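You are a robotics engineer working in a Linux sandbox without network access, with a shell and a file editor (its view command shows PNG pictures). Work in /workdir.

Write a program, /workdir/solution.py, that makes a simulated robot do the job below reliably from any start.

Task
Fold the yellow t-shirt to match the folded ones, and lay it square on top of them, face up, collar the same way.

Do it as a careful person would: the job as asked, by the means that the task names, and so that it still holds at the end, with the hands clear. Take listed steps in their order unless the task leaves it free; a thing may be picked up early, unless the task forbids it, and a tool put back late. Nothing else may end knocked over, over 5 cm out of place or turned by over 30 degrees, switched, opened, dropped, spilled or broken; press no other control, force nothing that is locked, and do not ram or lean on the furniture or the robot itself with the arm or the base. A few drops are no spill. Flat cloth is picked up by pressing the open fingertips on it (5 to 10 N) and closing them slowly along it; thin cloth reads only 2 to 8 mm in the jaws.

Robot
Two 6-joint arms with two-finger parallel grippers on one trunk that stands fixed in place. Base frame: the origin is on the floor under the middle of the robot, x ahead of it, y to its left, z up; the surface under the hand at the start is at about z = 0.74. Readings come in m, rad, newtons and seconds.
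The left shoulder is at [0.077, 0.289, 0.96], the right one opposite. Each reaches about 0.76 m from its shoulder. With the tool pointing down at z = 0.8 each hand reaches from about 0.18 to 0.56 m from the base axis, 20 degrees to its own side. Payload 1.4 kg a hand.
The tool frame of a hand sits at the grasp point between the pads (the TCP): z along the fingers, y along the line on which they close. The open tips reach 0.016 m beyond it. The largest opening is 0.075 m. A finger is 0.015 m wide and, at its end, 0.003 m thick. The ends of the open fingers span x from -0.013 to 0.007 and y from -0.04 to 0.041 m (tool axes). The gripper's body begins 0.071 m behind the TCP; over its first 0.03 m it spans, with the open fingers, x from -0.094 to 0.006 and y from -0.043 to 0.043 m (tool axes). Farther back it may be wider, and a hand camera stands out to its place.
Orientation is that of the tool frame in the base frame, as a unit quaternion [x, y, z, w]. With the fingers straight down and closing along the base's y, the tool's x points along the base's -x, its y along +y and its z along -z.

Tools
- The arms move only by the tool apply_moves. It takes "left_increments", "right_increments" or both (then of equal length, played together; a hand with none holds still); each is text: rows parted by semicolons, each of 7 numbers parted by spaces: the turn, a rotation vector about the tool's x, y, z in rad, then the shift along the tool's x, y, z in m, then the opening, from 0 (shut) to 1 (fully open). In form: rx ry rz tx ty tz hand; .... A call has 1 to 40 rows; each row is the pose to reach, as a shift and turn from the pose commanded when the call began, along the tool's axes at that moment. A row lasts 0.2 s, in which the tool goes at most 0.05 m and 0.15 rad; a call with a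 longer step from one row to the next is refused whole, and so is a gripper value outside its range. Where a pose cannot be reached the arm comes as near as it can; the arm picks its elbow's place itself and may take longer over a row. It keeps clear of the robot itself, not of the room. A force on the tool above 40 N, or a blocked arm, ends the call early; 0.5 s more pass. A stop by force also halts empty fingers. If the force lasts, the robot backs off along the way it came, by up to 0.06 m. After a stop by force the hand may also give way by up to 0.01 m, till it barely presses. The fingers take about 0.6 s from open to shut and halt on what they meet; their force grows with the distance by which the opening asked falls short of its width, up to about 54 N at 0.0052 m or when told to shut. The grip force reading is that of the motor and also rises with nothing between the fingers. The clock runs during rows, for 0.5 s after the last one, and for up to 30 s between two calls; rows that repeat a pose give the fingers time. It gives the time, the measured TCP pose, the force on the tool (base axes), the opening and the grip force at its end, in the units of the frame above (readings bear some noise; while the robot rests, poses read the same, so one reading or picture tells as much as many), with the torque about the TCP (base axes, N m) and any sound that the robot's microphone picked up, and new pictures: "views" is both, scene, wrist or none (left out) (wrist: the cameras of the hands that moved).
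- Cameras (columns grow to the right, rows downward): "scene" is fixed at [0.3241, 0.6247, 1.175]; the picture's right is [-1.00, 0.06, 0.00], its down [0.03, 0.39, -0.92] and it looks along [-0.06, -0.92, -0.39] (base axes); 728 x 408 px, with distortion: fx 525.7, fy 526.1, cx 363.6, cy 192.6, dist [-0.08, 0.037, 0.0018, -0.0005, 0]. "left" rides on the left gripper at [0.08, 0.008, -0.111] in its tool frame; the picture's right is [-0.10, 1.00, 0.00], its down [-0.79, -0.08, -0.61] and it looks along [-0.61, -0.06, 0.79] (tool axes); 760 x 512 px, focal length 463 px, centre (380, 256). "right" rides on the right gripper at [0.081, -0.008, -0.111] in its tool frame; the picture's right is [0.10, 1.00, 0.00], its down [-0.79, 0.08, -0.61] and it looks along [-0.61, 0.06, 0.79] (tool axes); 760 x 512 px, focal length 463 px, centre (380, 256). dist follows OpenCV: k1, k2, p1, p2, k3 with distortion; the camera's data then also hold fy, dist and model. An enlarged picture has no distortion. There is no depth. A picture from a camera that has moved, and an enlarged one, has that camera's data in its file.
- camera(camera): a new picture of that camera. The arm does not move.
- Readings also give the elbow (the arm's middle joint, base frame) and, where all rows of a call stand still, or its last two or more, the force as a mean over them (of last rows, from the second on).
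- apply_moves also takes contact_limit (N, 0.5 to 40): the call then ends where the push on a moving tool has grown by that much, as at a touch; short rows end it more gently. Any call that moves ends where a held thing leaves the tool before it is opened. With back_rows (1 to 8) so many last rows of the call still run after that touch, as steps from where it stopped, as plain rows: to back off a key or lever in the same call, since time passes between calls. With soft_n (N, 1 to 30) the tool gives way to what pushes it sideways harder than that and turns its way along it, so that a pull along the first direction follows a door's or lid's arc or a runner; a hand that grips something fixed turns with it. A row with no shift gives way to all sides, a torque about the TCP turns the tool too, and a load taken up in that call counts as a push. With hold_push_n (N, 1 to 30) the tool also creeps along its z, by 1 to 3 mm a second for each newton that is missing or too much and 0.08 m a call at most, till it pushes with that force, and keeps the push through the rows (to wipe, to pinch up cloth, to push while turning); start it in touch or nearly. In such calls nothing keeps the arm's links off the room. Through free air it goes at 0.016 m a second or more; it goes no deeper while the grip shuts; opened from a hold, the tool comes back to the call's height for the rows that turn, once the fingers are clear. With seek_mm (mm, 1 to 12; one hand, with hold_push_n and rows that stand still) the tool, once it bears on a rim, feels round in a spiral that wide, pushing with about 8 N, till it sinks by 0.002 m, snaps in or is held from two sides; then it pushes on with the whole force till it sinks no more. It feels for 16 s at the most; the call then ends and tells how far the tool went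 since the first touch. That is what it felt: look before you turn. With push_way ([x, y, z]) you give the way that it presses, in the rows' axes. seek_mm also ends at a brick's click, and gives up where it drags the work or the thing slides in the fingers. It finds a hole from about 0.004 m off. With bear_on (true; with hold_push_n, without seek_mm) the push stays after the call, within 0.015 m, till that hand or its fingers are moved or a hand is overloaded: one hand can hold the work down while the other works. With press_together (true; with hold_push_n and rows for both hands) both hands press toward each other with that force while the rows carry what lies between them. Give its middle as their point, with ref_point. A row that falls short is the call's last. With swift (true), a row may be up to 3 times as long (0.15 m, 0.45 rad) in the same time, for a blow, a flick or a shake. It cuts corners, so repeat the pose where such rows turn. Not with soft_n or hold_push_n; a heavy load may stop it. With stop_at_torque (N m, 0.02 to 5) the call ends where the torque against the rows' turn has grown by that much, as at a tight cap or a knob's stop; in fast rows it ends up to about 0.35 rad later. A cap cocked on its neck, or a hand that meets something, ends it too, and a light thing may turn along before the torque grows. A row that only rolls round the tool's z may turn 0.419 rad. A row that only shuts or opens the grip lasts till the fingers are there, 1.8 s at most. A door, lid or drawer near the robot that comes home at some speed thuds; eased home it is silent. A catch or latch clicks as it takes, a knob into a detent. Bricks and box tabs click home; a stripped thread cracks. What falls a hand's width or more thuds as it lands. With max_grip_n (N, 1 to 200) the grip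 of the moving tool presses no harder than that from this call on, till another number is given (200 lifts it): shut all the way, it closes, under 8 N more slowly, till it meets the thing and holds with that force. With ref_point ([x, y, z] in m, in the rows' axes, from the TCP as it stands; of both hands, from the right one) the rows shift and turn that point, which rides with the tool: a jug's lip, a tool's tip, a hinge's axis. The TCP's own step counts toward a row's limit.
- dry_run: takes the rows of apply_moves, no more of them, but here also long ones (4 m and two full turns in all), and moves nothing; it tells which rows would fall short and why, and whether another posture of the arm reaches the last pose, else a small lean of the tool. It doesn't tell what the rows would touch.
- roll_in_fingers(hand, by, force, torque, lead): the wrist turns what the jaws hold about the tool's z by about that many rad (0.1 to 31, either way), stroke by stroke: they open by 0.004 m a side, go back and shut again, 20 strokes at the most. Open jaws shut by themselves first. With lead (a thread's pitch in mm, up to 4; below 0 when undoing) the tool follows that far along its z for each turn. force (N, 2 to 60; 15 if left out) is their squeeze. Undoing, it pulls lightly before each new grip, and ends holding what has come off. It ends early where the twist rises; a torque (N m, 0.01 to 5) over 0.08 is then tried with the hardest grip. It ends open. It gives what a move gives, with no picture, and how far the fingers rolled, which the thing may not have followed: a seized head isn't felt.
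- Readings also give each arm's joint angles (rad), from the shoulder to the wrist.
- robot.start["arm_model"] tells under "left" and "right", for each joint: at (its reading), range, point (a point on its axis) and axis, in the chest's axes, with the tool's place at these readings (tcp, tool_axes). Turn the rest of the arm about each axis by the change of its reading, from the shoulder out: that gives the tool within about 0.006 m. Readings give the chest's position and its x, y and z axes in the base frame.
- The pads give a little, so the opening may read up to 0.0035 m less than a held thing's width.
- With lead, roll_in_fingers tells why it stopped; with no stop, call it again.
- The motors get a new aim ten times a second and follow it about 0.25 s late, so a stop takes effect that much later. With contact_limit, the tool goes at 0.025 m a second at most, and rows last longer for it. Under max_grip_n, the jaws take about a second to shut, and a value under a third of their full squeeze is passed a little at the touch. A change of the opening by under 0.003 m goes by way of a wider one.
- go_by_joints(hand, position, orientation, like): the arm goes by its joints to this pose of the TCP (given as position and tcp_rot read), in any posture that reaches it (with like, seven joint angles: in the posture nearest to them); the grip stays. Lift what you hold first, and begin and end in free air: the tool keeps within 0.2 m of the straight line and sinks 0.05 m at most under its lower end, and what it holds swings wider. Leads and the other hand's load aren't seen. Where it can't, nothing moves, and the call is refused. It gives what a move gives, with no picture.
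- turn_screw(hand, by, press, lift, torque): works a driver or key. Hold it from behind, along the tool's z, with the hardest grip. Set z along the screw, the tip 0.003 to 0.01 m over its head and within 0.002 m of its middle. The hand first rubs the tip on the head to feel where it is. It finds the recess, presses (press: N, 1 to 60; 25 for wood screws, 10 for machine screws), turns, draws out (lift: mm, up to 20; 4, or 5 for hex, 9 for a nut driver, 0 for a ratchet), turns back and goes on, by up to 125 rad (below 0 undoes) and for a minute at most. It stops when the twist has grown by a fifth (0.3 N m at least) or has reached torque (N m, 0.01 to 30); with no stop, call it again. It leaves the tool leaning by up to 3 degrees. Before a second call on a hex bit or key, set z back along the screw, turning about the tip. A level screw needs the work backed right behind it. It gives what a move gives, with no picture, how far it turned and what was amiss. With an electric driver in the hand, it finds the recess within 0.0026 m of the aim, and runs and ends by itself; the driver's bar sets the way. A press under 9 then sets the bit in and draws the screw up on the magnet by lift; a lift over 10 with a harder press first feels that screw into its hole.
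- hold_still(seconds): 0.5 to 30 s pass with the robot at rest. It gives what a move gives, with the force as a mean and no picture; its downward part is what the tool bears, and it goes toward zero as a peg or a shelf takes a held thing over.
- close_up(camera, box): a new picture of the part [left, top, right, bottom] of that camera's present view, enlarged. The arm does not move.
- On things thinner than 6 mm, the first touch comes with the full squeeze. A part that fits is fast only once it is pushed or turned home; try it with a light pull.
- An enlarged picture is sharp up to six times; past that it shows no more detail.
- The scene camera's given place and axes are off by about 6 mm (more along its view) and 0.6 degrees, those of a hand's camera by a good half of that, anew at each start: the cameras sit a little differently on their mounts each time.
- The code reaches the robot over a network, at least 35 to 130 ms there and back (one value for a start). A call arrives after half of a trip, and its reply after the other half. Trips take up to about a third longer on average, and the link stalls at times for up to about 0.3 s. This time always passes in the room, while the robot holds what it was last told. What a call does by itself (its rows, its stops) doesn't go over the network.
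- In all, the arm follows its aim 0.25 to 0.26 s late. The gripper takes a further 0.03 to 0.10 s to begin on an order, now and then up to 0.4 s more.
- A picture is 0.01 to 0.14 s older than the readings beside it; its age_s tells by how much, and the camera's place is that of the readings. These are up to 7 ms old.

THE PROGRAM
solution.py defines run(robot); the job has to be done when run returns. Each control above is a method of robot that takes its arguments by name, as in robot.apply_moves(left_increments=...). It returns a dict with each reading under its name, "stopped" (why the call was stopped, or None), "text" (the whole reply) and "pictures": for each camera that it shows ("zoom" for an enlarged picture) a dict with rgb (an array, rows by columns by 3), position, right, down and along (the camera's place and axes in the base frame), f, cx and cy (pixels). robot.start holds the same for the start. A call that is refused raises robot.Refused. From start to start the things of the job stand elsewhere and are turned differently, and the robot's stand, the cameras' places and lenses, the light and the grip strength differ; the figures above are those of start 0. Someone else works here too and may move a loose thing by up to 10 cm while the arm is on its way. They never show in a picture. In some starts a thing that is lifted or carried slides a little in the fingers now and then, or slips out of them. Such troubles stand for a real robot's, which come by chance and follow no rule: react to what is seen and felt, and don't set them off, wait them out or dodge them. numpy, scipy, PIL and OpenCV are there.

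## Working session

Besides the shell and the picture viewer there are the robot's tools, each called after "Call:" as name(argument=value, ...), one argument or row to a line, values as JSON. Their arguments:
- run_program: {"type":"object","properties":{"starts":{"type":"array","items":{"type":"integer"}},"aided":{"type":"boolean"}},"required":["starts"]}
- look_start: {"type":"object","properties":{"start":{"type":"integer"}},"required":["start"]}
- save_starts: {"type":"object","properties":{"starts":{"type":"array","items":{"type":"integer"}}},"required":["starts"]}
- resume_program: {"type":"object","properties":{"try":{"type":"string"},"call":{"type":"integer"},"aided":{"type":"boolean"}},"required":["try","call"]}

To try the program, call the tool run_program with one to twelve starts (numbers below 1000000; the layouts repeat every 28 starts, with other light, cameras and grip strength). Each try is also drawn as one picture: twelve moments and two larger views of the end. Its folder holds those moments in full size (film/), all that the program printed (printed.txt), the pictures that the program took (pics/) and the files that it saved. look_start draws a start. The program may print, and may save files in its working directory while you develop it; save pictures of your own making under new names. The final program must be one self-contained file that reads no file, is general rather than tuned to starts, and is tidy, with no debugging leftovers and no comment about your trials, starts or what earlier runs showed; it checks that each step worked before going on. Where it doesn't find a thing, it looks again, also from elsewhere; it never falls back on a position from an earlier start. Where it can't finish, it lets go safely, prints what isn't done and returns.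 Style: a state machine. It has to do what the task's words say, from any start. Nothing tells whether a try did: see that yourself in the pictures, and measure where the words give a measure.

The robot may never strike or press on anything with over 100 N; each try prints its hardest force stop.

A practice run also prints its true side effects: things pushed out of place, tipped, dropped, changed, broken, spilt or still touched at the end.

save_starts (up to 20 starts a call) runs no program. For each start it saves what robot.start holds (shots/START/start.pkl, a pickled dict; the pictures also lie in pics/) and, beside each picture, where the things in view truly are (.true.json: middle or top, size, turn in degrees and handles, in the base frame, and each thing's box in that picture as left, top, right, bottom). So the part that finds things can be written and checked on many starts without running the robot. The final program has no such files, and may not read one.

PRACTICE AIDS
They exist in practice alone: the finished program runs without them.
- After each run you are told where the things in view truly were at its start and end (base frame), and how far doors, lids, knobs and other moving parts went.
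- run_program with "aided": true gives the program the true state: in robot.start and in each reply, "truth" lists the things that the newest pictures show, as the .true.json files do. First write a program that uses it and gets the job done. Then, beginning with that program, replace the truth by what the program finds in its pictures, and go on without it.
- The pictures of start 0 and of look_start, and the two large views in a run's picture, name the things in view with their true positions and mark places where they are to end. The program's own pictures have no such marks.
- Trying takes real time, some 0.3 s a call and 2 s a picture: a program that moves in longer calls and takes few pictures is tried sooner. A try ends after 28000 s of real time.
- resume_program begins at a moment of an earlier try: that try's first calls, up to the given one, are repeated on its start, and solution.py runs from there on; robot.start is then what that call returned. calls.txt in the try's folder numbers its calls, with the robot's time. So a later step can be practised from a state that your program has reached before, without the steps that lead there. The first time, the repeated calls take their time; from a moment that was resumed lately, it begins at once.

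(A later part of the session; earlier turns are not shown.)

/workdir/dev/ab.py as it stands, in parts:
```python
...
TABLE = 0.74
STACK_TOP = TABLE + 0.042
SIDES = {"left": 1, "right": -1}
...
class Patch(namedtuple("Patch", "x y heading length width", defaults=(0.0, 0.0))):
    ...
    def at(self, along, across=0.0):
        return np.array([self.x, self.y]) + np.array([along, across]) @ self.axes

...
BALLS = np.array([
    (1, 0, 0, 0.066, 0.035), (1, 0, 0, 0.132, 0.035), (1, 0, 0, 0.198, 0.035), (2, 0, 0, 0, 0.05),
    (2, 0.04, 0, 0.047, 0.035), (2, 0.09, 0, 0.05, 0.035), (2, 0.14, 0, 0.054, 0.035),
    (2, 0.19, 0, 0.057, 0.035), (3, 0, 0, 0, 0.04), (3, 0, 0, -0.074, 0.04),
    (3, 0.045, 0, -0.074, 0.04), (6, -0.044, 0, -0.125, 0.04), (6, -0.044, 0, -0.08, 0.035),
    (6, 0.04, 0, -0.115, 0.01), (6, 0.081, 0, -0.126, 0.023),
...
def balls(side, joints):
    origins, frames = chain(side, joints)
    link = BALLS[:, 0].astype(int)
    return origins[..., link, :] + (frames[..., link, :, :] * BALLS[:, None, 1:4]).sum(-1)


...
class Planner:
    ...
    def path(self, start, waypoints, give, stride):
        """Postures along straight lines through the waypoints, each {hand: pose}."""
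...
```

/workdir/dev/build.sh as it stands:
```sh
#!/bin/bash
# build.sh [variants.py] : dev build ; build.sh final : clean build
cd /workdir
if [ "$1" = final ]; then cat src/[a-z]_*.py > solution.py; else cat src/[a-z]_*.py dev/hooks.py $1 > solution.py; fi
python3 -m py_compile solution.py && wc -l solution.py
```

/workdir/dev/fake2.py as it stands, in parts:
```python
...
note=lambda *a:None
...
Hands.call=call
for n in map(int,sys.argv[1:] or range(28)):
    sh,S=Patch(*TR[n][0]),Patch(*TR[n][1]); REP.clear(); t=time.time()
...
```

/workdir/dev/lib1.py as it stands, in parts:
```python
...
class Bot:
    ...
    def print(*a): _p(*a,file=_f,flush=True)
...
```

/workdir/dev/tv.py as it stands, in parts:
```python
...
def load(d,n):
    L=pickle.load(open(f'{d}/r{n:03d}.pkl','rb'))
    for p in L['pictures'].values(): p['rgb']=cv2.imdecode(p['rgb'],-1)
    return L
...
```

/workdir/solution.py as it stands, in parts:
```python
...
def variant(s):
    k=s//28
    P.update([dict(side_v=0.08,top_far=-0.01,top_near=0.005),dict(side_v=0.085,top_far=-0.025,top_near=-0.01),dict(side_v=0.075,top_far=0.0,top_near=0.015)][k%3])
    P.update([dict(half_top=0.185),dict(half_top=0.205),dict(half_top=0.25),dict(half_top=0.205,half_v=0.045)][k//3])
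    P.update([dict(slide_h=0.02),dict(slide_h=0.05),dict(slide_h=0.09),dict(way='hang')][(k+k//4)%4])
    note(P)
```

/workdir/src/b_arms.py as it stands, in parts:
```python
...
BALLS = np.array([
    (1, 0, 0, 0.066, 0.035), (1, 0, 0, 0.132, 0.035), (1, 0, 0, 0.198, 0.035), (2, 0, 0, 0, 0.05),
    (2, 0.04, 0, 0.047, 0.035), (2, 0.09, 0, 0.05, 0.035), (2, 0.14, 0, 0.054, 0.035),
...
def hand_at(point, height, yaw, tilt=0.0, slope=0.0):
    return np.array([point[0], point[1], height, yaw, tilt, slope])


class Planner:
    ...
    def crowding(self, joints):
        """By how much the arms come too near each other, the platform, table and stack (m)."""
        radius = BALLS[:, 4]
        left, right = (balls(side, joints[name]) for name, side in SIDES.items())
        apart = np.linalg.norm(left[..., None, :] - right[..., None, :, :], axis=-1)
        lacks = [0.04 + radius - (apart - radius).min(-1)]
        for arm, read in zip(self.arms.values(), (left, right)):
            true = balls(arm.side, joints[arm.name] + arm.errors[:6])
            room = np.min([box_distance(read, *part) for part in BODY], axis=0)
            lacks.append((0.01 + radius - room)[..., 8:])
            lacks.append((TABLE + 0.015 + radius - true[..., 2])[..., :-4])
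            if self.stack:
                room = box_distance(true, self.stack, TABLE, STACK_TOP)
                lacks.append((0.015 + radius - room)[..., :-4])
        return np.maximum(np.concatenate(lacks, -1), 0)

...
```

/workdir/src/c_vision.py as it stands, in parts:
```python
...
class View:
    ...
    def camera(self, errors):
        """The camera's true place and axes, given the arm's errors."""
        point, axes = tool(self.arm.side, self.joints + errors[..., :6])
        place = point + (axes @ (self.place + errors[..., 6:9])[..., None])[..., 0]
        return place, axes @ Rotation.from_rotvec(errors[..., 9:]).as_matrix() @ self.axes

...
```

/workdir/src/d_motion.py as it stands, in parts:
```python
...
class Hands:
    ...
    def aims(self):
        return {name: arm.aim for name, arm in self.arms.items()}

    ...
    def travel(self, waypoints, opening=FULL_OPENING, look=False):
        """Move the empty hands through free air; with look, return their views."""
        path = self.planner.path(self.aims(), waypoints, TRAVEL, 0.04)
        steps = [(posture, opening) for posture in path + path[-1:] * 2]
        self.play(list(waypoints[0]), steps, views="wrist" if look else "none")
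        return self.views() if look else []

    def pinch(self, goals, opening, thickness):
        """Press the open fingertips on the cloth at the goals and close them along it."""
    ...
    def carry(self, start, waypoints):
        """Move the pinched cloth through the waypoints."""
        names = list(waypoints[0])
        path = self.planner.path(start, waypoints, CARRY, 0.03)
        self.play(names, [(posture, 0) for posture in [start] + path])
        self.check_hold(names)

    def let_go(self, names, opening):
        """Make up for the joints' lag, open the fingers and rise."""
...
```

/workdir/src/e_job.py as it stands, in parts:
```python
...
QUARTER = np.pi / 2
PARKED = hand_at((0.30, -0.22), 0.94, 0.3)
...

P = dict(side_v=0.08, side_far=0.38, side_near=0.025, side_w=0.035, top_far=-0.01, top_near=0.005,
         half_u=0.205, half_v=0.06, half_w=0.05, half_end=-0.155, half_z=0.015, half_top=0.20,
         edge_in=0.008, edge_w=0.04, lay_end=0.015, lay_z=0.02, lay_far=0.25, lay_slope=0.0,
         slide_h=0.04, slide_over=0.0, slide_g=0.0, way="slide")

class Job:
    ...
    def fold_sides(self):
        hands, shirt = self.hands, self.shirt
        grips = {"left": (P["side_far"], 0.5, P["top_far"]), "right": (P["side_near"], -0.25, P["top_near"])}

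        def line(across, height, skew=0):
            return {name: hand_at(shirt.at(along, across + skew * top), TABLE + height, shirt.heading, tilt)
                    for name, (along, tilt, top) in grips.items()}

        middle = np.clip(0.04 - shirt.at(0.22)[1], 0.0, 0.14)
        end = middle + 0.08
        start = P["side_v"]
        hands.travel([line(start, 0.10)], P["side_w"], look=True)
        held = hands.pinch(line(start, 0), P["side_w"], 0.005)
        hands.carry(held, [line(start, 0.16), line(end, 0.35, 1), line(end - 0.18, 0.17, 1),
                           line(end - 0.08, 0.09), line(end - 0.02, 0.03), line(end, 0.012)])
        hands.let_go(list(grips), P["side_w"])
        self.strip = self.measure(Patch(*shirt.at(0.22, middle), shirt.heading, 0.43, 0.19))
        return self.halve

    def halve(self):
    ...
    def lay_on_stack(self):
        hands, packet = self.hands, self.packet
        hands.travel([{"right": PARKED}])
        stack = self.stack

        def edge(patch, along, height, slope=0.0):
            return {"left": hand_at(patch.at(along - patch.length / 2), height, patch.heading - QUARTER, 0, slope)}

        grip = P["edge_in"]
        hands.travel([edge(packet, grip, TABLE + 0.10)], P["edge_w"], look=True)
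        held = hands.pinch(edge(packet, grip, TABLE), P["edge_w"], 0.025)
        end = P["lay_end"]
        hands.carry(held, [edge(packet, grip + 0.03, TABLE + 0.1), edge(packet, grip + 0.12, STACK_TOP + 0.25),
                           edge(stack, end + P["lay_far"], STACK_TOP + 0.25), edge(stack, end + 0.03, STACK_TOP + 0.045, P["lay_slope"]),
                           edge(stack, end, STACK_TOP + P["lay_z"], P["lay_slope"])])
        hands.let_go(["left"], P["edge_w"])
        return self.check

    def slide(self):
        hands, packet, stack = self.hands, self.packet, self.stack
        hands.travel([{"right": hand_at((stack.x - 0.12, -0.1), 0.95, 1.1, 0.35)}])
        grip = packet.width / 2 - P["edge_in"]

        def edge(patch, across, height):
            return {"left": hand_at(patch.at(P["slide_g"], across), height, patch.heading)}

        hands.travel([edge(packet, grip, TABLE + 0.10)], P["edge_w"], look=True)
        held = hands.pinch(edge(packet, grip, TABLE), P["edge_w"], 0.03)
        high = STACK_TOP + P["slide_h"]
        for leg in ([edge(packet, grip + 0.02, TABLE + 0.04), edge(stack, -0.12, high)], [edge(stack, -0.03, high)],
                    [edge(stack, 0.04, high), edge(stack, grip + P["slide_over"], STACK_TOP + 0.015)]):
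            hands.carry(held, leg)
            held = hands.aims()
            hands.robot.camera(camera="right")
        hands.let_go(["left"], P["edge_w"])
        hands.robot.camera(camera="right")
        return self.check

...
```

View /workdir/dev/m.png

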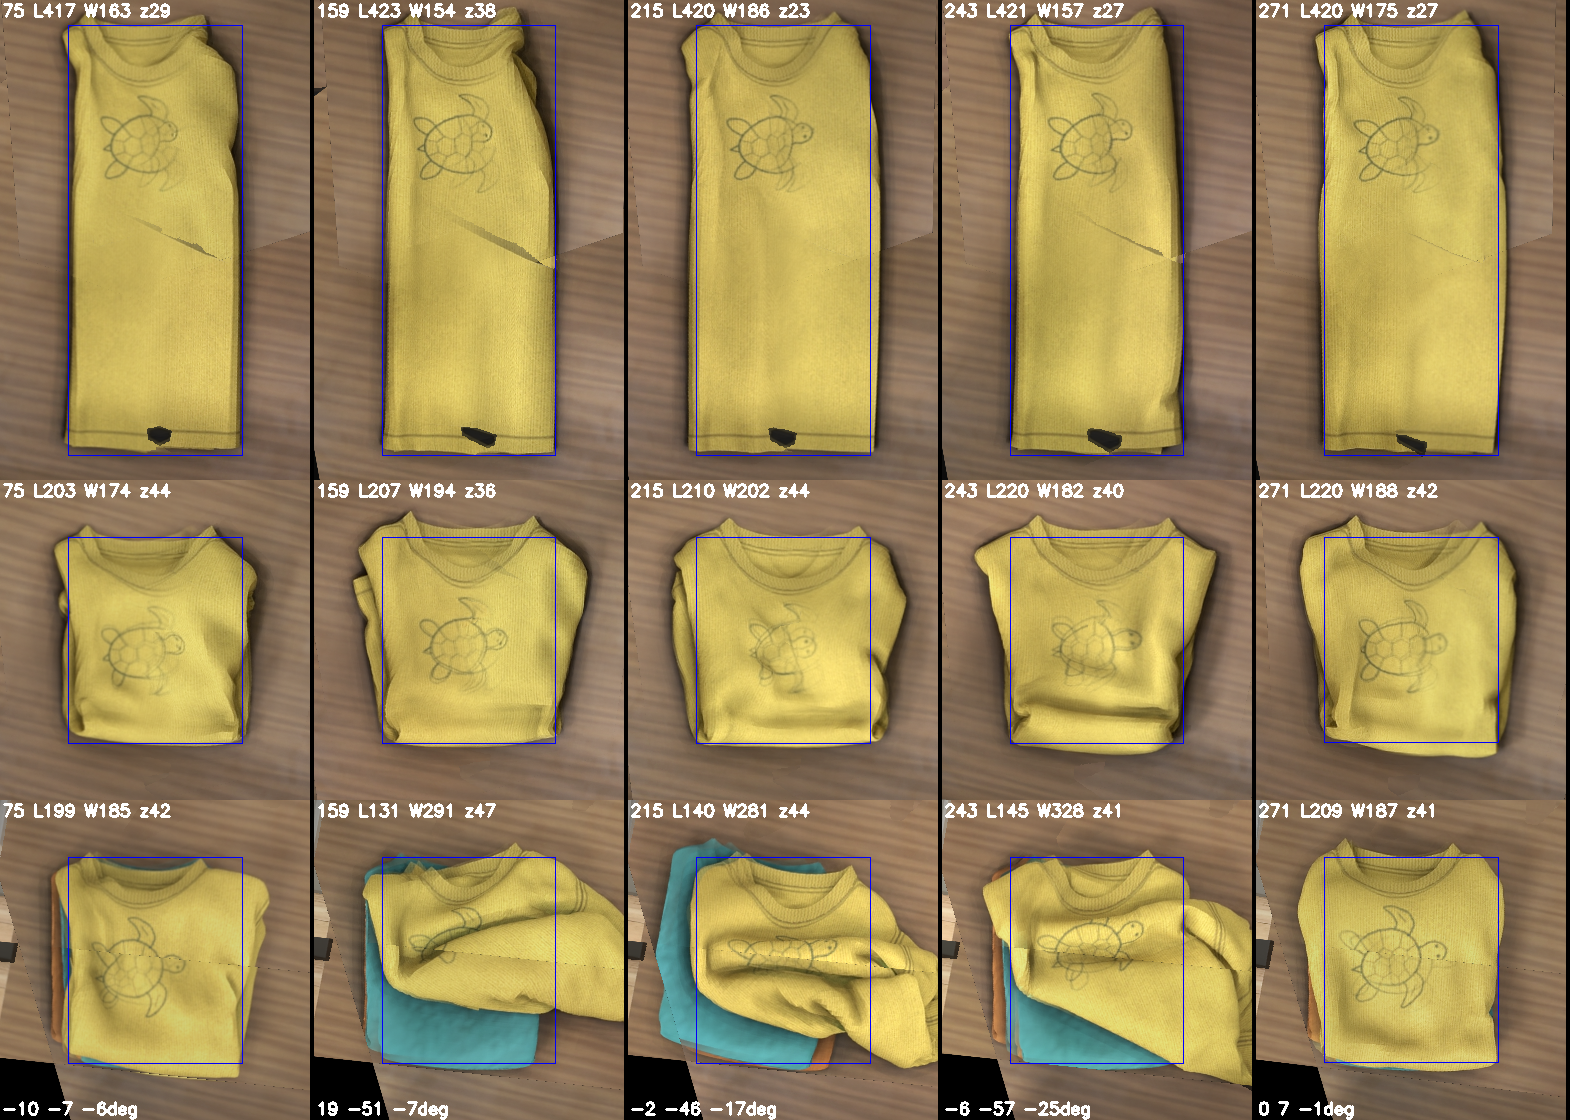

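```bash
cd /workdir; for s in 75 159 243 271; do echo == $s; grep -vE "truth" runs/010_start$s/out.txt | sed -n '/halve/,$p' | grep -E "tip|##|slide|lay" | cut -c1-150; done; for s in 14 24 27; do echo == $s; grep -vE "truth" runs/008_start$s/out.txt | sed -n '/halve/,$p' | grep -E "tip|##|slide|lay" | cut -c1-150; done; ls runs/010_start75/pics | tail -22
```

```text
== 75
   l tip [0.421 0.101 0.772] ang [-82.  37.  -2.] F [3.2 0.4 1.3] w 0.0499 gf 0
   r tip [ 0.444 -0.021  0.775] ang [99. 39.  1.] F [3.  0.2 2. ] w 0.0499 gf 0
   l tip [0.428 0.095 0.744] ang [-81.  34.   1.] F [-4.   2.  11.4] w 0.0054 gf 39
   r tip [ 0.445 -0.017  0.746] ang [99. 43. -1.] F [-1.6 -1.2 12.9] w 0.0036 gf 53
   l tip [0.275 0.073 0.761] ang [-83.  39.  -2.] F [2.4 1.  3.7] w 0.0050 gf 37
   r tip [ 0.29  -0.042  0.755] ang [100.  40.   5.] F [ 5.9  1.  -0.3] w 0.0036 gf 53
   l tip [0.279 0.072 0.842] ang [-81.  41.   1.] F [-1.6 -1.  -3.4] w 0.0500 gf 0
   r tip [ 0.295 -0.041  0.837] ang [99. 40.  1.] F [-0.8  0.1 -3.3] w 0.0498 gf 0
## measure Patch(0.379 0.036 11.7deg L0.203 W0.174) 0.0044 1.0000 0.0359
[21 slide/travel] t=71.3 real=2 
[22 slide/travel] t=74.9 real=4 
[23 slide/pinch] t=76.2 real=1 
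   l tip [0.365 0.118 0.795] ang [11. -1.  1.] F [1.4 1.9 3.2] w 0.0396 gf 0
[24 slide/pinch] t=80.1 real=52 
   l tip [0.367 0.104 0.742] ang [12. -0. -3.] F [-2.2  3.6 14.8] w 0.0045 gf 53
[25 slide/carry] t=82.7 real=54 
   l tip [0.424 0.232 0.859] ang [11.  2. -1.] F [-0.9 -0.7 -3.6] w 0.0044 gf 53
[26 <module>/slide] t=-1.0 real=3 
[27 slide/carry] t=84.6 real=31 
   l tip [0.416 0.323 0.864] ang [11.  0.  0.] F [ 9.5 -1.2 -0.7] w 0.0044 gf 53
[28 <module>/slide] t=-1.0 real=4 
[29 slide/carry] t=86.9 real=42 
   l tip [0.391 0.428 0.805] ang [11. -2. -0.] F [ 0.5 -0.2  2.5] w 0.0044 gf 53
[30 <module>/slide] t=-1.0 real=4 
[31 slide/let_go] t=89.1 real=32 
   l tip [0.394 0.433 0.877] ang [10.  1.  0.] F [-0.5 -0.7 -3.3] w 0.0402 gf 0
[32 <module>/slide] t=-1.0 real=2 
## final Patch(-0.010 -0.007 -6.3deg L0.199 W0.185) 0.0053 1.0000 0.0377
== 159
   l tip [0.434 0.102 0.78 ] ang [-82.  38.  -0.] F [1.5 1.1 3.3] w 0.0501 gf 0
   r tip [ 0.451 -0.02   0.779] ang [98. 38.  0.] F [ 1.4 -0.8  2. ] w 0.0500 gf 0
   l tip [0.433 0.098 0.742] ang [-82.  34.   0.] F [-2.8  2.  13.6] w 0.0054 gf 53
   r tip [ 0.452 -0.012  0.748] ang [99. 44. -1.] F [ 1.4  0.  12.2] w 0.0040 gf 53
   l tip [0.282 0.079 0.761] ang [-83.  38.  -2.] F [2.2 2.4 2.6] w 0.0053 gf 53
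   r tip [ 0.298 -0.036  0.757] ang [99. 40.  4.] F [ 4.4 -0.2  0.3] w 0.0041 gf 53
   l tip [0.284 0.077 0.843] ang [-82.  40.   1.] F [-1.4 -0.9 -2.8] w 0.0499 gf 0
   r tip [ 0.3   -0.04   0.838] ang [98. 40.  0.] F [-1.6  0.6 -3.5] w 0.0496 gf 0
## measure Patch(0.382 0.036 8.4deg L0.207 W0.194) 0.0128 1.0000 0.0408
[21 slide/travel] t=75.7 real=2 
[22 slide/travel] t=79.3 real=4 
[23 slide/pinch] t=80.6 real=1 
   l tip [0.371 0.129 0.795] ang [ 8. -1.  1.] F [ 0.5 -0.6  3.9] w 0.0398 gf 0
[24 slide/pinch] t=89.1 real=113 
   l tip [0.373 0.113 0.741] ang [ 9.  0. -3.] F [-1.4  2.5 11.6] w 0.0033 gf 48
[25 slide/carry] t=91.5 real=46 
   l tip [0.428 0.234 0.859] ang [11.  2. -1.] F [-0.3 -1.  -3.8] w 0.0032 gf 48
[26 <module>/slide] t=-1.0 real=3 
[27 slide/carry] t=93.4 real=26 
   l tip [0.42  0.324 0.862] ang [11. -0. -0.] F [ 8.2  0.6 -0.2] w 0.0032 gf 48
[28 <module>/slide] t=-1.0 real=3 
[29 slide/carry] t=95.7 real=33 
   l tip [0.395 0.44  0.806] ang [11. -1. -0.] F [ 1.6 -1.   1.8] w 0.0032 gf 48
[30 <module>/slide] t=-1.0 real=4 
[31 slide/let_go] t=97.9 real=25 
   l tip [0.399 0.445 0.878] ang [9. 1. 0.] F [-0.8  0.4 -2. ] w 0.0400 gf 0
[32 <module>/slide] t=-1.0 real=3 
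## final Patch(0.019 -0.051 -6.6deg L0.131 W0.291) 0.0166 1.0000 0.0357
== 243
   l tip [0.418 0.106 0.779] ang [-83.  38.  -1.] F [0.7 1.2 1.7] w 0.0497 gf 0
   r tip [ 0.438 -0.019  0.781] ang [98. 39. -0.] F [ 0.8 -1.3  2.9] w 0.0500 gf 0
   l tip [0.42  0.098 0.743] ang [-82.  33.   0.] F [-5.8  1.9 13.9] w 0.0066 gf 33
   r tip [ 0.437 -0.008  0.747] ang [98. 47. -0.] F [-3.2 -2.7 14.1] w 0.0054 gf 34
   l tip [0.269 0.082 0.761] ang [-84.  40.  -2.] F [2.4 1.  4. ] w 0.0065 gf 32
   r tip [ 0.283 -0.035  0.757] ang [99. 41.  5.] F [ 5.1  0.9 -0.9] w 0.0052 gf 32
   l tip [0.274 0.08  0.845] ang [-82.  42.   1.] F [-1.   0.3 -2. ] w 0.0502 gf 0
   r tip [ 0.289 -0.033  0.842] ang [98. 41.  1.] F [-1.  -0.1 -2.6] w 0.0500 gf 0
## measure Patch(0.361 0.040 11.7deg L0.220 W0.182) 0.0111 1.0000 0.0409
[21 slide/travel] t=76.2 real=3 
[22 slide/travel] t=80.1 real=5 
[23 slide/pinch] t=81.5 real=1 
   l tip [0.347 0.126 0.793] ang [11. -1.  0.] F [1.2 0.9 2.8] w 0.0400 gf 0
[24 slide/pinch] t=90.0 real=157 
   l tip [0.349 0.109 0.744] ang [12.  0. -3.] F [ 1.3 -0.1 13.1] w 0.0046 gf 17
[25 slide/carry] t=92.7 real=40 
   l tip [0.425 0.227 0.869] ang [11.  4. -2.] F [-4.9  1.6 -2.3] w 0.0044 gf 15
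[26 <module>/slide] t=-1.0 real=3 
[27 slide/carry] t=94.5 real=19 
   l tip [0.414 0.316 0.87 ] ang [11.  1. -0.] F [ 7.  -1.4  0.5] w 0.0044 gf 15
[28 <module>/slide] t=-1.0 real=3 
[29 slide/carry] t=96.9 real=23 
   l tip [0.386 0.426 0.807] ang [11. -2. -0.] F [ 1.4 -1.2  1.7] w 0.0044 gf 16
[30 <module>/slide] t=-1.0 real=3 
[31 slide/let_go] t=99.3 real=23 
   l tip [0.392 0.433 0.879] ang [9. 1. 0.] F [ 0.  -1.5 -3. ] w 0.0404 gf 0
[32 <module>/slide] t=-1.0 real=2 
## final Patch(-0.006 -0.057 -24.8deg L0.145 W0.328) 0.0189 0.9856 0.0433
== 271
   l tip [0.425 0.082 0.776] ang [-83.  45.  -2.] F [2.7 1.  1.6] w 0.0496 gf 0
   r tip [ 0.44  -0.009  0.78 ] ang [98. 45. -1.] F [0.8 0.2 2.6] w 0.0501 gf 0
   l tip [0.431 0.071 0.744] ang [-99.  46.   2.] F [-4.5 -0.4 12.4] w 0.0051 gf 53
   r tip [ 0.442 -0.001  0.748] ang [87. 51.  0.] F [ 0.8 -1.5 12.6] w 0.0064 gf 28
   l tip [0.275 0.058 0.761] ang [-86.  45.   4.] F [1.4 0.8 4.7] w 0.0053 gf 54
   r tip [ 0.288 -0.023  0.759] ang [98. 46. 11.] F [5.9 0.5 0.1] w 0.0063 gf 27
   l tip [0.281 0.057 0.846] ang [-84.  47.   8.] F [-1.1 -1.1 -2.7] w 0.0496 gf 0
   r tip [ 0.289 -0.023  0.839] ang [97. 47.  9.] F [-1.7  0.8 -2.5] w 0.0501 gf 0
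## measure Patch(0.379 0.037 13.5deg L0.220 W0.188) 0.0084 1.0000 0.0415
[21 lay_on_stack/travel] t=73.4 real=3 
[22 lay_on_stack/travel] t=75.9 real=4 
[23 lay_on_stack/pinch] t=77.2 real=2 
   l tip [0.281 0.014 0.79 ] ang [-77.  -1.  -1.] F [0.6 0.4 3.6] w 0.0400 gf 0
[24 lay_on_stack/pinch] t=85.7 real=108 
   l tip [0.287 0.014 0.74 ] ang [-76.  -0.   2.] F [ 2.7 -0.4 12.1] w 0.0081 gf 7
[25 lay_on_stack/carry] t=95.1 real=137 
   l tip [0.314 0.343 0.802] ang [-80.  -1.  -4.] F [ 6.2  2.  -1.3] w 0.0044 gf 49
[26 lay_on_stack/let_go] t=97.2 real=24 
   l tip [0.323 0.339 0.884] ang [-80.   0.   0.] F [-1.3 -0.3 -2.9] w 0.0400 gf 0
## final Patch(0.000 0.007 -1.0deg L0.209 W0.187) 0.0067 1.0000 0.0394
== 14
   l tip [0.419 0.081 0.777] ang [-85.  33.  -1.] F [1.6 1.1 1.8] w 0.0497 gf 0
   r tip [ 0.437 -0.041  0.78 ] ang [95. 34.  0.] F [ 0.6 -0.9  3.1] w 0.0499 gf 0
   l tip [0.429 0.066 0.746] ang [-86.  28.   1.] F [-4.4  1.5 12.3] w 0.0065 gf 20
   r tip [ 0.435 -0.035  0.746] ang [95. 43. -1.] F [-1.6 -0.9 14.2] w 0.0048 gf 50
   l tip [0.275 0.058 0.766] ang [-87.  33.  -1.] F [1.  0.6 4.6] w 0.0052 gf 51
   r tip [ 0.283 -0.053  0.757] ang [96. 38.  3.] F [ 4.5 -0.3  1.8] w 0.0048 gf 51
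   l tip [0.277 0.06  0.842] ang [-85.  34.   0.] F [-1.7 -1.  -2.9] w 0.0502 gf 0
   r tip [ 0.28  -0.051  0.841] ang [96. 40.  1.] F [-0.7 -0.4 -2.6] w 0.0499 gf 0
## measure Patch(0.374 0.015 8.2deg L0.220 W0.209) 0.0068 1.0000 0.0462
[23 lay_on_stack/travel] t=82.2 real=4 
[24 lay_on_stack/travel] t=84.9 real=5 
[25 lay_on_stack/pinch] t=86.2 real=2 
   l tip [0.276 0.001 0.789] ang [-82.  -1.  -1.] F [0.9 0.  2.3] w 0.0450 gf 0
[26 lay_on_stack/pinch] t=90.3 real=52 
   l tip [ 0.289 -0.     0.745] ang [-82.  -1.   4.] F [ 0.2  0.5 13.8] w 0.0052 gf 31
[27 lay_on_stack/carry] t=99.8 real=125 
   l tip [0.269 0.238 0.803] ang [-85.  -2.  -3.] F [ 6.1  0.  -1.7] w 0.0040 gf 51
[28 lay_on_stack/let_go] t=102.2 real=25 
   l tip [0.274 0.231 0.886] ang [-84.   1.   0.] F [-0.1  1.3 -3.4] w 0.0447 gf 0
## final Patch(0.018 0.011 0.0deg L0.204 W0.203) 0.0088 1.0000 0.0405
== 24
   l tip [0.446 0.105 0.77 ] ang [-88.  37.  -1.] F [ 5.6 -0.2 -0.5] w 0.0498 gf 0
   r tip [ 0.454 -0.013  0.77 ] ang [93. 36.  1.] F [ 6.4  1.3 -0.9] w 0.0501 gf 0
   l tip [0.451 0.11  0.744] ang [-78.  29.   1.] F [3.  0.3 8.8] w 0.0063 gf 26
   r tip [ 0.454 -0.006  0.748] ang [93. 43. -1.] F [-3.  -0.7 11. ] w 0.0068 gf 27
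   l tip [0.296 0.098 0.757] ang [-88.  38.  -4.] F [4.7 0.7 0.1] w 0.0051 gf 50
   r tip [ 0.306 -0.014  0.759] ang [95. 38.  3.] F [5.3 0.8 0.4] w 0.0063 gf 25
   l tip [0.298 0.095 0.841] ang [-87.  39.  -0.] F [-2.9  0.  -3.2] w 0.0498 gf 0
   r tip [ 0.302 -0.013  0.839] ang [93. 39.  0.] F [-1.2  0.  -3.6] w 0.0499 gf 0
## measure Patch(0.393 0.037 -0.5deg L0.212 W0.204) 0.0082 1.0000 0.0430
[23 lay_on_stack/travel] t=85.0 real=4 
[24 lay_on_stack/travel] t=87.6 real=5 
[25 lay_on_stack/pinch] t=89.0 real=2 
   l tip [0.298 0.036 0.789] ang [-91.  -0.  -1.] F [ 0.2 -0.5  2.2] w 0.0449 gf 0
[26 lay_on_stack/pinch] t=92.5 real=54 
   l tip [0.31  0.035 0.743] ang [-90.  -0.   3.] F [ 0.9 -2.2 13.8] w 0.0049 gf 50
[27 lay_on_stack/carry] t=103.2 real=157 
   l tip [0.38  0.349 0.798] ang [-89.  -0.  -5.] F [ 7.  -0.4 -1.8] w 0.0047 gf 50
[28 lay_on_stack/let_go] t=105.3 real=24 
   l tip [0.389 0.349 0.881] ang [-89.  -0.  -1.] F [ 0.7  0.9 -3. ] w 0.0445 gf 0
## final Patch(0.013 0.007 -9.6deg L0.192 W0.228) 0.0118 0.9054 0.0438
== 27
   l tip [0.497 0.108 0.779] ang [-86.  34.   1.] F [2.  0.4 1.9] w 0.0495 gf 0
   r tip [ 0.503 -0.012  0.785] ang [94. 34. -0.] F [ 1.  -0.5  2.9] w 0.0500 gf 0
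   l tip [0.49  0.102 0.742] ang [-86.  28.  -0.] F [-3.4  2.3 11.8] w 0.0053 gf 27
   r tip [ 0.5   -0.008  0.743] ang [95. 43.  0.] F [-1.1 -1.1 12.7] w 0.0038 gf 60
   l tip [0.338 0.096 0.755] ang [-87.  35.  -4.] F [ 5.1  0.3 -0.5] w 0.0041 gf 60
   r tip [ 0.346 -0.019  0.753] ang [96. 35.  4.] F [ 6.5  1.6 -0.6] w 0.0036 gf 60
   l tip [0.343 0.092 0.839] ang [-86.  36.  -1.] F [-0.6 -0.7 -2.3] w 0.0498 gf 0
   r tip [ 0.35  -0.019  0.838] ang [94. 37.  1.] F [-1.6 -0.1 -3.4] w 0.0497 gf 0
## measure Patch(0.439 0.031 6.7deg L0.213 W0.239) 0.0102 1.0000 0.0504
[23 lay_on_stack/travel] t=81.5 real=4 
[24 lay_on_stack/travel] t=84.0 real=5 
[25 lay_on_stack/pinch] t=85.7 real=2 
   l tip [0.344 0.015 0.79 ] ang [-84.   0.  -1.] F [ 0.3 -0.1  2.4] w 0.0446 gf 0
[26 lay_on_stack/pinch] t=89.6 real=52 
   l tip [0.349 0.021 0.74 ] ang [-83.  -1.   2.] F [ 0.1 -0.7 11.5] w 0.0060 gf 32
[27 lay_on_stack/carry] t=99.2 real=126 
   l tip [0.383 0.327 0.799] ang [-89.  -1.  -4.] F [ 7.   1.5 -1.6] w 0.0054 gf 60
[28 lay_on_stack/let_go] t=101.5 real=24 
   l tip [0.39  0.322 0.881] ang [-89.  -0.  -1.] F [-0.7 -0.3 -3.6] w 0.0451 gf 0
## final Patch(0.018 0.004 -8.5deg L0.213 W0.199) 0.0091 1.0000 0.0409
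027_right.json
027_right.png
029_left.json
029_left.png
029_right.json
029_right.png
031_left.json
031_left.png
037_right.json
037_right.png
039_right.json
039_right.png
042_right.json
042_right.png
044_right.json
044_right.png
045_left.json
045_left.png
046_left.json
046_left.png
048_left.json
048_left.png
```

```bash
cd /workdir; cat > /tmp/p.py <<'E'
import sys; sys.path.insert(0,'dev')
from ab import *
import pickle,re
np.set_printoptions(precision=3,suppress=True,linewidth=200)
r=BALLS[:,4]
for S in (19,47,103,131,187,299,327,75,159):
  for n in (10,11):
    L=pickle.load(open(f'runs/010_start{S}/r{n:03d}.pkl','rb'))
    q={k:np.array(L[k+'_joint angles'])[[0,1,3,4,5,6]] for k in SIDES}
    B={n:balls(SIDES[n],q[n]) for n in SIDES}
    D=np.linalg.norm(B['left'][:,None]-B['right'][None],axis=-1)-r-r[:,None]
    i,j=np.unravel_index(D.argmin(),D.shape)
    print(S,n,round(D.min(),3),i,j,B['left'][i],B['right'][j],q['left'],q['right'])
E
python3 /tmp/p.py; grep -B3 -A3 TEXT runs/010_start19/out.txt | cut -c1-200; tail -3 runs/010_start19/calls.txt | cut -c1-1500
```

```text
19 10 0.039 3 8 [0.308 0.212 1.063] [0.329 0.098 1.006] [0.339 1.171 0.827 0.777 1.812 0.449] [0.977 1.023 1.159 1.023 1.372 0.852]
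19 11 0.042 3 8 [0.296 0.219 1.091] [0.328 0.094 1.06 ] [0.333 1.052 0.789 0.874 1.796 0.419] [0.974 0.925 1.122 1.131 1.36  0.871]
47 10 0.044 3 8 [0.306 0.214 1.068] [0.33  0.098 1.006] [0.335 1.148 0.833 0.764 1.803 0.445] [0.974 1.026 1.154 1.023 1.374 0.836]
47 11 0.042 3 8 [0.295 0.218 1.092] [0.327 0.093 1.068] [0.335 1.049 0.805 0.857 1.796 0.422] [0.974 0.909 1.117 1.134 1.36  0.867]
103 10 0.039 3 8 [0.311 0.214 1.058] [0.332 0.097 1.006] [0.332 1.189 0.798 0.785 1.806 0.44 ] [0.97  1.03  1.147 1.035 1.37  0.853]
103 11 0.04 3 8 [0.296 0.22  1.091] [0.329 0.095 1.07 ] [0.328 1.052 0.771 0.887 1.805 0.421] [0.974 0.923 1.086 1.175 1.361 0.873]
131 10 0.04 3 8 [0.308 0.214 1.064] [0.333 0.104 1.   ] [0.333 1.164 0.852 0.754 1.808 0.445] [0.976 1.068 1.096 1.066 1.382 0.843]
131 11 0.039 3 8 [0.293 0.219 1.095] [0.331 0.099 1.069] [0.333 1.033 0.836 0.845 1.796 0.419] [0.974 0.946 1.047 1.21  1.358 0.866]
187 10 0.042 3 8 [0.31  0.213 1.059] [0.332 0.094 1.005] [0.335 1.187 0.791 0.796 1.805 0.442] [0.967 1.019 1.171 1.012 1.374 0.838]
187 11 0.042 3 8 [0.298 0.218 1.087] [0.327 0.093 1.054] [0.333 1.068 0.759 0.885 1.796 0.408] [0.974 0.93  1.136 1.112 1.363 0.873]
299 10 0.039 3 8 [0.31  0.212 1.059] [0.334 0.099 1.002] [0.339 1.185 0.838 0.759 1.803 0.449] [0.97  1.047 1.129 1.04  1.377 0.843]
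299 11 0.039 3 8 [0.295 0.219 1.092] [0.327 0.097 1.067] [0.332 1.047 0.82  0.85  1.794 0.415] [0.979 0.927 1.089 1.157 1.356 0.876]
327 10 0.041 3 8 [0.309 0.213 1.062] [0.333 0.097 1.005] [0.337 1.176 0.815 0.768 1.805 0.438] [0.969 1.03  1.15  1.03  1.365 0.838]
327 11 0.042 3 8 [0.297 0.217 1.087] [0.332 0.092 1.061] [0.337 1.07  0.768 0.866 1.794 0.41 ] [0.965 0.93  1.108 1.145 1.363 0.862]
75 10 0.04 3 8 [0.308 0.212 1.062] [0.336 0.102 1.   ] [0.339 1.173 0.853 0.75  1.803 0.45 ] [0.969 1.065 1.103 1.065 1.367 0.831]
75 11 0.04 5 8 [0.388 0.185 1.116] [0.332 0.095 1.073] [0.337 1.035 0.831 0.836 1.796 0.417] [0.967 0.93  1.061 1.194 1.367 0.852]
159 10 0.045 3 8 [0.309 0.214 1.062] [0.336 0.098 0.999] [0.332 1.173 0.785 0.799 1.799 0.44 ] [0.965 1.051 1.134 1.044 1.374 0.824]
159 11 0.042 3 8 [0.296 0.219 1.091] [0.333 0.094 1.071] [0.33  1.052 0.782 0.869 1.792 0.417] [0.965 0.929 1.07  1.18  1.365 0.852]
   truth {'centre': [0.466, 0.046, 0.749], 'corners': [[0.231, 0.088, 0.746], [0.256, -0.077, 0.748], [0.67, 0.006, 0.75], [0.633, 0.164, 0.752]], 'top_z': 0.77}
   truth {'centre': [0.419, 0.356, 0.771], 'yaw': -80.0}
[11 fold_sides/let_go] t=40.2 real=56 
   TEXT right hand out of reach, approached as far as the arm can: row 6 (row 6: the arm would meet the other arm; short by 0.014 m and 0.0 rad)
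   l tip [0.6   0.137 0.827] ang [ 7. 25.  2.] F [-2.2 -0.1 -2.1] w 0.0350 gf 0
   r tip [0.247 0.093 0.812] ang [  6. -11.   4.] F [ 0.2 -0.5 -3.6] w 0.0355 gf 0
   truth {'centre': [0.467, 0.048, 0.748], 'corners': [[0.233, 0.101, 0.752], [0.255, -0.072, 0.752], [0.67, 0.001, 0.75], [0.638, 0.163, 0.741]], 'top_z': 0.765}
9 28.3 s apply_moves
10 38.1 s apply_moves
11 40.2 s apply_moves
```

```bash
cd /workdir; python3 - <<'E'
s=open('src/b_arms.py').read()
s=s.replace("lacks = [0.04 + radius","lacks = [0.035 + radius").replace("(2, 0, 0, 0, 0.05),","(2, 0, 0, 0, 0.068),")
open('src/b_arms.py','w').write(s)
s=open('src/e_job.py').read()
s=s.replace("side_v=0.08,","side_v=0.078,").replace("top_far=-0.01, top_near=0.005","top_far=-0.015, top_near=0.012").replace("half_top=0.20","half_top=0.18").replace('way="slide"','way="hang"')
s=s.replace("        return self.halve\n","        return {'direct': self.direct, 'single': self.single}.get(P['way'], self.halve)\n")
s=s.replace('''        hands.carry(held, [edge(packet, grip + 0.03, TABLE + 0.1), edge(packet, grip + 0.12, STACK_TOP + 0.25),
                           edge(stack, end + P["lay_far"], STACK_TOP + 0.25), edge(stack, end + 0.03, STACK_TOP + 0.045, P["lay_slope"]),
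''','''        hands.carry(held, [edge(packet, grip + 0.03, TABLE + 0.1), edge(packet, grip + 0.12, STACK_TOP + 0.25),
                           edge(stack, end + P["lay_far"], STACK_TOP + 0.25)])
        hands.robot.camera(camera="right")
        hands.carry(hands.aims(), [edge(stack, end + 0.03, STACK_TOP + 0.045, P["lay_slope"]),
''')
s=s.replace('''        hands.travel([{"right": PARKED}])
''','''        hands.travel([{"right": hand_at((0.33, -0.17), 0.93, 1.1, 0.75)}])
''')
s=s.replace('''    def slide(self):''','''    def direct(self):
        hands, strip, stack = self.hands, self.strip, self.stack
        fold = P["half_u"] - strip.length / 2

        def line(patch, along, height):
            return {name: hand_at(patch.at(along, side * P["half_v"]), height, patch.heading - side * QUARTER, 0.55)
                    for name, side in SIDES.items()}

        hands.travel([line(strip, fold, TABLE + 0.10)], P["half_w"], look=True)
        held = hands.pinch(line(strip, fold, TABLE), P["half_w"], 0.015)
        end = -stack.length / 2 + 0.01
        hands.carry(held, [line(strip, fold, TABLE + 0.12), line(strip, fold + 0.03, STACK_TOP + 0.23), line(stack, 0.13, STACK_TOP + 0.23),
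                           line(stack, end + 0.035, STACK_TOP + 0.045), line(stack, end, STACK_TOP + 0.015)])
        hands.let_go(list(SIDES), P["half_w"])
        hands.travel([{"right": PARKED, "left": hand_at(stack.at(-0.09), 0.98, stack.heading)}])
        return self.check

    def single(self):
        hands, strip, stack = self.hands, self.strip, self.stack
        fold = P["half_u"] - strip.length / 2
        hands.travel([{"right": hand_at((0.33, -0.17), 0.93, 1.1, 0.75)}])

        def line(patch, along, height):
            return {"left": hand_at(patch.at(along), height, patch.heading - QUARTER)}

        hands.travel([line(strip, fold, TABLE + 0.10)], P["half_w"], look=True)
        held = hands.pinch(line(strip, fold, TABLE), P["half_w"], 0.015)
        end = -stack.length / 2 + 0.01
        hands.carry(held, [line(strip, fold, TABLE + 0.12), line(strip, fold + 0.03, STACK_TOP + 0.24), line(stack, 0.14, STACK_TOP + 0.24)])
        hands.robot.camera(camera="right")
        hands.carry(hands.aims(), [line(stack, end + 0.035, STACK_TOP + 0.045), line(stack, end, STACK_TOP + 0.015)])
        hands.let_go(["left"], P["half_w"])
        return self.check

    def slide(self):''')
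open('src/e_job.py','w').write(s)
E
cat > dev/v1.py <<'E'
def variant(s):
    k=s//28
    P.update([dict(),dict(half_top=0.17),dict(half_v=0.05),dict(half_v=0.05,half_top=0.19,edge_in=0.018,edge_w=0.05),
      dict(half_v=0.07,half_w=0.06),dict(half_v=0.05,half_w=0.06,edge_in=0.0),dict(side_v=0.072,top_far=-0.005,top_near=0.02,half_v=0.05),
      dict(way='direct'),dict(way='direct',half_v=0.045),dict(way='direct',half_v=0.05,half_w=0.07,side_v=0.072,top_far=-0.005,top_near=0.02),
      dict(way='single',half_w=0.06),dict(way='single',half_w=0.075,side_v=0.072,top_far=-0.005,top_near=0.02)][k])
    note(P)
E
dev/build.sh dev/v1.py; sed -i "s/^for n in map(int/import os\nP.update(eval(os.environ.get('P','{}')))\nfor n in map(int/" dev/fake2.py; python3 dev/fake2.py 19 12 & P="dict(way='direct',half_v=0.045)" python3 dev/fake2.py 19 12; wait;  P="dict(way='single')" python3 dev/fake2.py 12
```

```text
740 solution.py
19 8s rows 204 direct/carry c1 p18 a79 j33
12 9s rows 203 direct/pinch c3 p1 a26 j30; direct/carry c1 p1 a87 j23
19 9s rows 252 
12 9s rows 250 
12 7s rows 202 
```

Call:
run_program(
  starts=[25,53,81,109,137,165,193,221,249,277,305,333],
  aided=true,
)

```text
start 25: the program ran to its end; ended at 117 s after 33 calls; force stops 0; side effects: none; picture: runs/011_start25/film.png
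truly, at the start (base frame, m): yellow t-shirt middle [0.489, -0.113, 0.742]; folded teal t-shirt middle [0.387, 0.331, 0.771], turned -92.0 degrees; folded orange t-shirt middle [0.397, 0.332, 0.75], turned -95.0 degrees
truly, at the end (base frame, m): yellow t-shirt middle [0.37, 0.333, 0.797]; folded teal t-shirt middle [0.387, 0.331, 0.771], turned -92.0 degrees; folded orange t-shirt middle [0.397, 0.332, 0.75], turned -95.0 degrees; door lever middle [0.772, 0.661, 1.021], turned to -0.0 degrees (shut 0.0, open 40.0)
truly, parts that move: door lever turns from 0 (shut) to 40 (open) degrees: -0 at the start, -0 to -0 on the way, -0 at the end

start 53: the program ran to its end; ended at 30 s after 11 calls; force stops 0; side effects: turtle tee is still touched; picture: runs/011_start53/film.png
truly, at the start (base frame, m): yellow t-shirt middle [0.489, -0.113, 0.742]; folded teal t-shirt middle [0.387, 0.331, 0.771], turned -92.0 degrees; folded orange t-shirt middle [0.397, 0.332, 0.75], turned -95.0 degrees
truly, at the end (base frame, m): yellow t-shirt middle [0.49, -0.113, 0.742]; folded teal t-shirt middle [0.387, 0.331, 0.771], turned -92.0 degrees; folded orange t-shirt middle [0.397, 0.332, 0.75], turned -95.0 degrees
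EXC 415, in play
    self.call(names, rows[first:first + 40], options if first + 40 >= len(rows) else {})
    ~~~~~~~~~^^^^^^^^^^^^^^^^^^^^^^^^^^^^^^^^^^^^^^^^^^^^^^^^^^^^^^^^^^^^^^^^^^^^^^^^^^^
  File "solution.py", line 440, in call
    raise Mishap(trouble)
<run_path>.Mishap: a pose was out of reach

start 81: the program ran to its end; ended at 32 s after 11 calls; force stops 0; side effects: turtle tee is still touched; picture: runs/011_start81/film.png
truly, at the start (base frame, m): yellow t-shirt middle [0.489, -0.113, 0.742]; folded teal t-shirt middle [0.387, 0.331, 0.771], turned -92.0 degrees; folded orange t-shirt middle [0.397, 0.332, 0.75], turned -95.0 degrees
truly, at the end (base frame, m): yellow t-shirt middle [0.49, -0.113, 0.742]; folded teal t-shirt middle [0.387, 0.331, 0.771], turned -92.0 degrees; folded orange t-shirt middle [0.397, 0.332, 0.75], turned -95.0 degrees
EXC 415, in play
    self.call(names, rows[first:first + 40], options if first + 40 >= len(rows) else {})
    ~~~~~~~~~^^^^^^^^^^^^^^^^^^^^^^^^^^^^^^^^^^^^^^^^^^^^^^^^^^^^^^^^^^^^^^^^^^^^^^^^^^^
  File "solution.py", line 440, in call
    raise Mishap(trouble)
<run_path>.Mishap: a pose was out of reach

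start 109: the program ran to its end; ended at 113 s after 31 calls; force stops 0; side effects: none; picture: runs/011_start109/film.png
truly, at the start (base frame, m): yellow t-shirt middle [0.489, -0.113, 0.742]; folded teal t-shirt middle [0.387, 0.331, 0.771], turned -92.0 degrees; folded orange t-shirt middle [0.397, 0.332, 0.75], turned -95.0 degrees
truly, at the end (base frame, m): yellow t-shirt middle [0.357, 0.333, 0.796]; folded teal t-shirt middle [0.387, 0.331, 0.771], turned -92.0 degrees; folded orange t-shirt middle [0.397, 0.332, 0.75], turned -95.0 degrees; door lever middle [0.772, 0.661, 1.021], turned to -0.0 degrees (shut 0.0, open 40.0)
truly, parts that move: door lever turns from 0 (shut) to 40 (open) degrees: -0 at the start, -0 to -0 on the way, -0 at the end

start 137: the program ran to its end; ended at 30 s after 11 calls; force stops 0; side effects: turtle tee is still touched; picture: runs/011_start137/film.png
truly, at the start (base frame, m): yellow t-shirt middle [0.489, -0.113, 0.742]; folded teal t-shirt middle [0.387, 0.331, 0.771], turned -92.0 degrees; folded orange t-shirt middle [0.397, 0.332, 0.75], turned -95.0 degrees
truly, at the end (base frame, m): yellow t-shirt middle [0.491, -0.113, 0.742]; folded teal t-shirt middle [0.387, 0.331, 0.771], turned -92.0 degrees; folded orange t-shirt middle [0.397, 0.332, 0.75], turned -95.0 degrees
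EXC 415, in play
    self.call(names, rows[first:first + 40], options if first + 40 >= len(rows) else {})
    ~~~~~~~~~^^^^^^^^^^^^^^^^^^^^^^^^^^^^^^^^^^^^^^^^^^^^^^^^^^^^^^^^^^^^^^^^^^^^^^^^^^^
  File "solution.py", line 440, in call
    raise Mishap(trouble)
<run_path>.Mishap: a pose was out of reach

start 165: the program ran to its end; ended at 31 s after 11 calls; force stops 0; side effects: turtle tee is still touched; picture: runs/011_start165/film.png
truly, at the start (base frame, m): yellow t-shirt middle [0.489, -0.113, 0.742]; folded teal t-shirt middle [0.387, 0.331, 0.771], turned -92.0 degrees; folded orange t-shirt middle [0.397, 0.332, 0.75], turned -95.0 degrees
truly, at the end (base frame, m): yellow t-shirt middle [0.49, -0.113, 0.742]
EXC 415, in play
    self.call(names, rows[first:first + 40], options if first + 40 >= len(rows) else {})
    ~~~~~~~~~^^^^^^^^^^^^^^^^^^^^^^^^^^^^^^^^^^^^^^^^^^^^^^^^^^^^^^^^^^^^^^^^^^^^^^^^^^^
  File "solution.py", line 440, in call
    raise Mishap(trouble)
<run_path>.Mishap: a pose was out of reach

start 193: the program ran to its end; ended at 34 s after 11 calls; force stops 0; side effects: turtle tee is still touched; picture: runs/011_start193/film.png
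truly, at the start (base frame, m): yellow t-shirt middle [0.489, -0.113, 0.742]; folded teal t-shirt middle [0.387, 0.331, 0.771], turned -92.0 degrees; folded orange t-shirt middle [0.397, 0.332, 0.75], turned -95.0 degrees
truly, at the end (base frame, m): yellow t-shirt middle [0.49, -0.113, 0.742]; folded teal t-shirt middle [0.387, 0.331, 0.771], turned -92.0 degrees; folded orange t-shirt middle [0.397, 0.332, 0.75], turned -95.0 degrees
EXC 415, in play
    self.call(names, rows[first:first + 40], options if first + 40 >= len(rows) else {})
    ~~~~~~~~~^^^^^^^^^^^^^^^^^^^^^^^^^^^^^^^^^^^^^^^^^^^^^^^^^^^^^^^^^^^^^^^^^^^^^^^^^^^
  File "solution.py", line 440, in call
    raise Mishap(trouble)
<run_path>.Mishap: a pose was out of reach

start 221: the program ran to its end; ended at 83 s after 22 calls; force stops 0; side effects: none; picture: runs/011_start221/film.png
truly, at the start (base frame, m): yellow t-shirt middle [0.489, -0.113, 0.742]; folded teal t-shirt middle [0.387, 0.331, 0.771], turned -92.0 degrees; folded orange t-shirt middle [0.397, 0.332, 0.75], turned -95.0 degrees
truly, at the end (base frame, m): yellow t-shirt middle [0.37, 0.339, 0.795]; folded teal t-shirt middle [0.387, 0.331, 0.771], turned -92.0 degrees; folded orange t-shirt middle [0.397, 0.332, 0.75], turned -95.0 degrees

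start 249: the program ran to its end; ended at 28 s after 9 calls; force stops 0; side effects: turtle tee is still touched; picture: runs/011_start249/film.png
truly, at the start (base frame, m): yellow t-shirt middle [0.489, -0.113, 0.742]; folded teal t-shirt middle [0.387, 0.331, 0.771], turned -92.0 degrees; folded orange t-shirt middle [0.397, 0.332, 0.75], turned -95.0 degrees
truly, at the end (base frame, m): yellow t-shirt middle [0.49, -0.113, 0.742]; folded teal t-shirt middle [0.387, 0.331, 0.771], turned -92.0 degrees; folded orange t-shirt middle [0.397, 0.332, 0.75], turned -95.0 degrees
EXC 415, in play
    self.call(names, rows[first:first + 40], options if first + 40 >= len(rows) else {})
    ~~~~~~~~~^^^^^^^^^^^^^^^^^^^^^^^^^^^^^^^^^^^^^^^^^^^^^^^^^^^^^^^^^^^^^^^^^^^^^^^^^^^
  File "solution.py", line 440, in call
    raise Mishap(trouble)
<run_path>.Mishap: a pose was out of reach

start 277: the program ran to its end; ended at 34 s after 11 calls; force stops 0; side effects: turtle tee is still touched; picture: runs/011_start277/film.png
truly, at the start (base frame, m): yellow t-shirt middle [0.489, -0.113, 0.742]; folded teal t-shirt middle [0.387, 0.331, 0.771], turned -92.0 degrees; folded orange t-shirt middle [0.397, 0.332, 0.75], turned -95.0 degrees
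truly, at the end (base frame, m): yellow t-shirt middle [0.49, -0.113, 0.742]
EXC 415, in play
    self.call(names, rows[first:first + 40], options if first + 40 >= len(rows) else {})
    ~~~~~~~~~^^^^^^^^^^^^^^^^^^^^^^^^^^^^^^^^^^^^^^^^^^^^^^^^^^^^^^^^^^^^^^^^^^^^^^^^^^^
  File "solution.py", line 440, in call
    raise Mishap(trouble)
<run_path>.Mishap: a pose was out of reach

start 305: the program ran to its end; ended at 32 s after 11 calls; force stops 0; side effects: turtle tee is still touched; picture: runs/011_start305/film.png
truly, at the start (base frame, m): yellow t-shirt middle [0.489, -0.113, 0.742]; folded teal t-shirt middle [0.387, 0.331, 0.771], turned -92.0 degrees; folded orange t-shirt middle [0.397, 0.332, 0.75], turned -95.0 degrees
truly, at the end (base frame, m): yellow t-shirt middle [0.491, -0.112, 0.742]; folded teal t-shirt middle [0.387, 0.331, 0.771], turned -92.0 degrees
EXC 415, in play
    self.call(names, rows[first:first + 40], options if first + 40 >= len(rows) else {})
    ~~~~~~~~~^^^^^^^^^^^^^^^^^^^^^^^^^^^^^^^^^^^^^^^^^^^^^^^^^^^^^^^^^^^^^^^^^^^^^^^^^^^
  File "solution.py", line 440, in call
    raise Mishap(trouble)
<run_path>.Mishap: a pose was out of reach

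start 333: the program ran to its end; ended at 89 s after 26 calls; force stops 0; side effects: none; picture: runs/011_start333/film.png
truly, at the start (base frame, m): yellow t-shirt middle [0.489, -0.113, 0.742]; folded teal t-shirt middle [0.387, 0.331, 0.771], turned -92.0 degrees; folded orange t-shirt middle [0.397, 0.332, 0.75], turned -95.0 degrees
truly, at the end (base frame, m): yellow t-shirt middle [0.353, 0.329, 0.797]; folded teal t-shirt middle [0.387, 0.331, 0.771], turned -92.0 degrees; folded orange t-shirt middle [0.397, 0.332, 0.75], turned -95.0 degrees; door lever middle [0.772, 0.661, 1.021], turned to -0.0 degrees (shut 0.0, open 40.0)
truly, parts that move: door lever turns from 0 (shut) to 40 (open) degrees: -0 at the start, -0 to -0 on the way, -0 at the end
```

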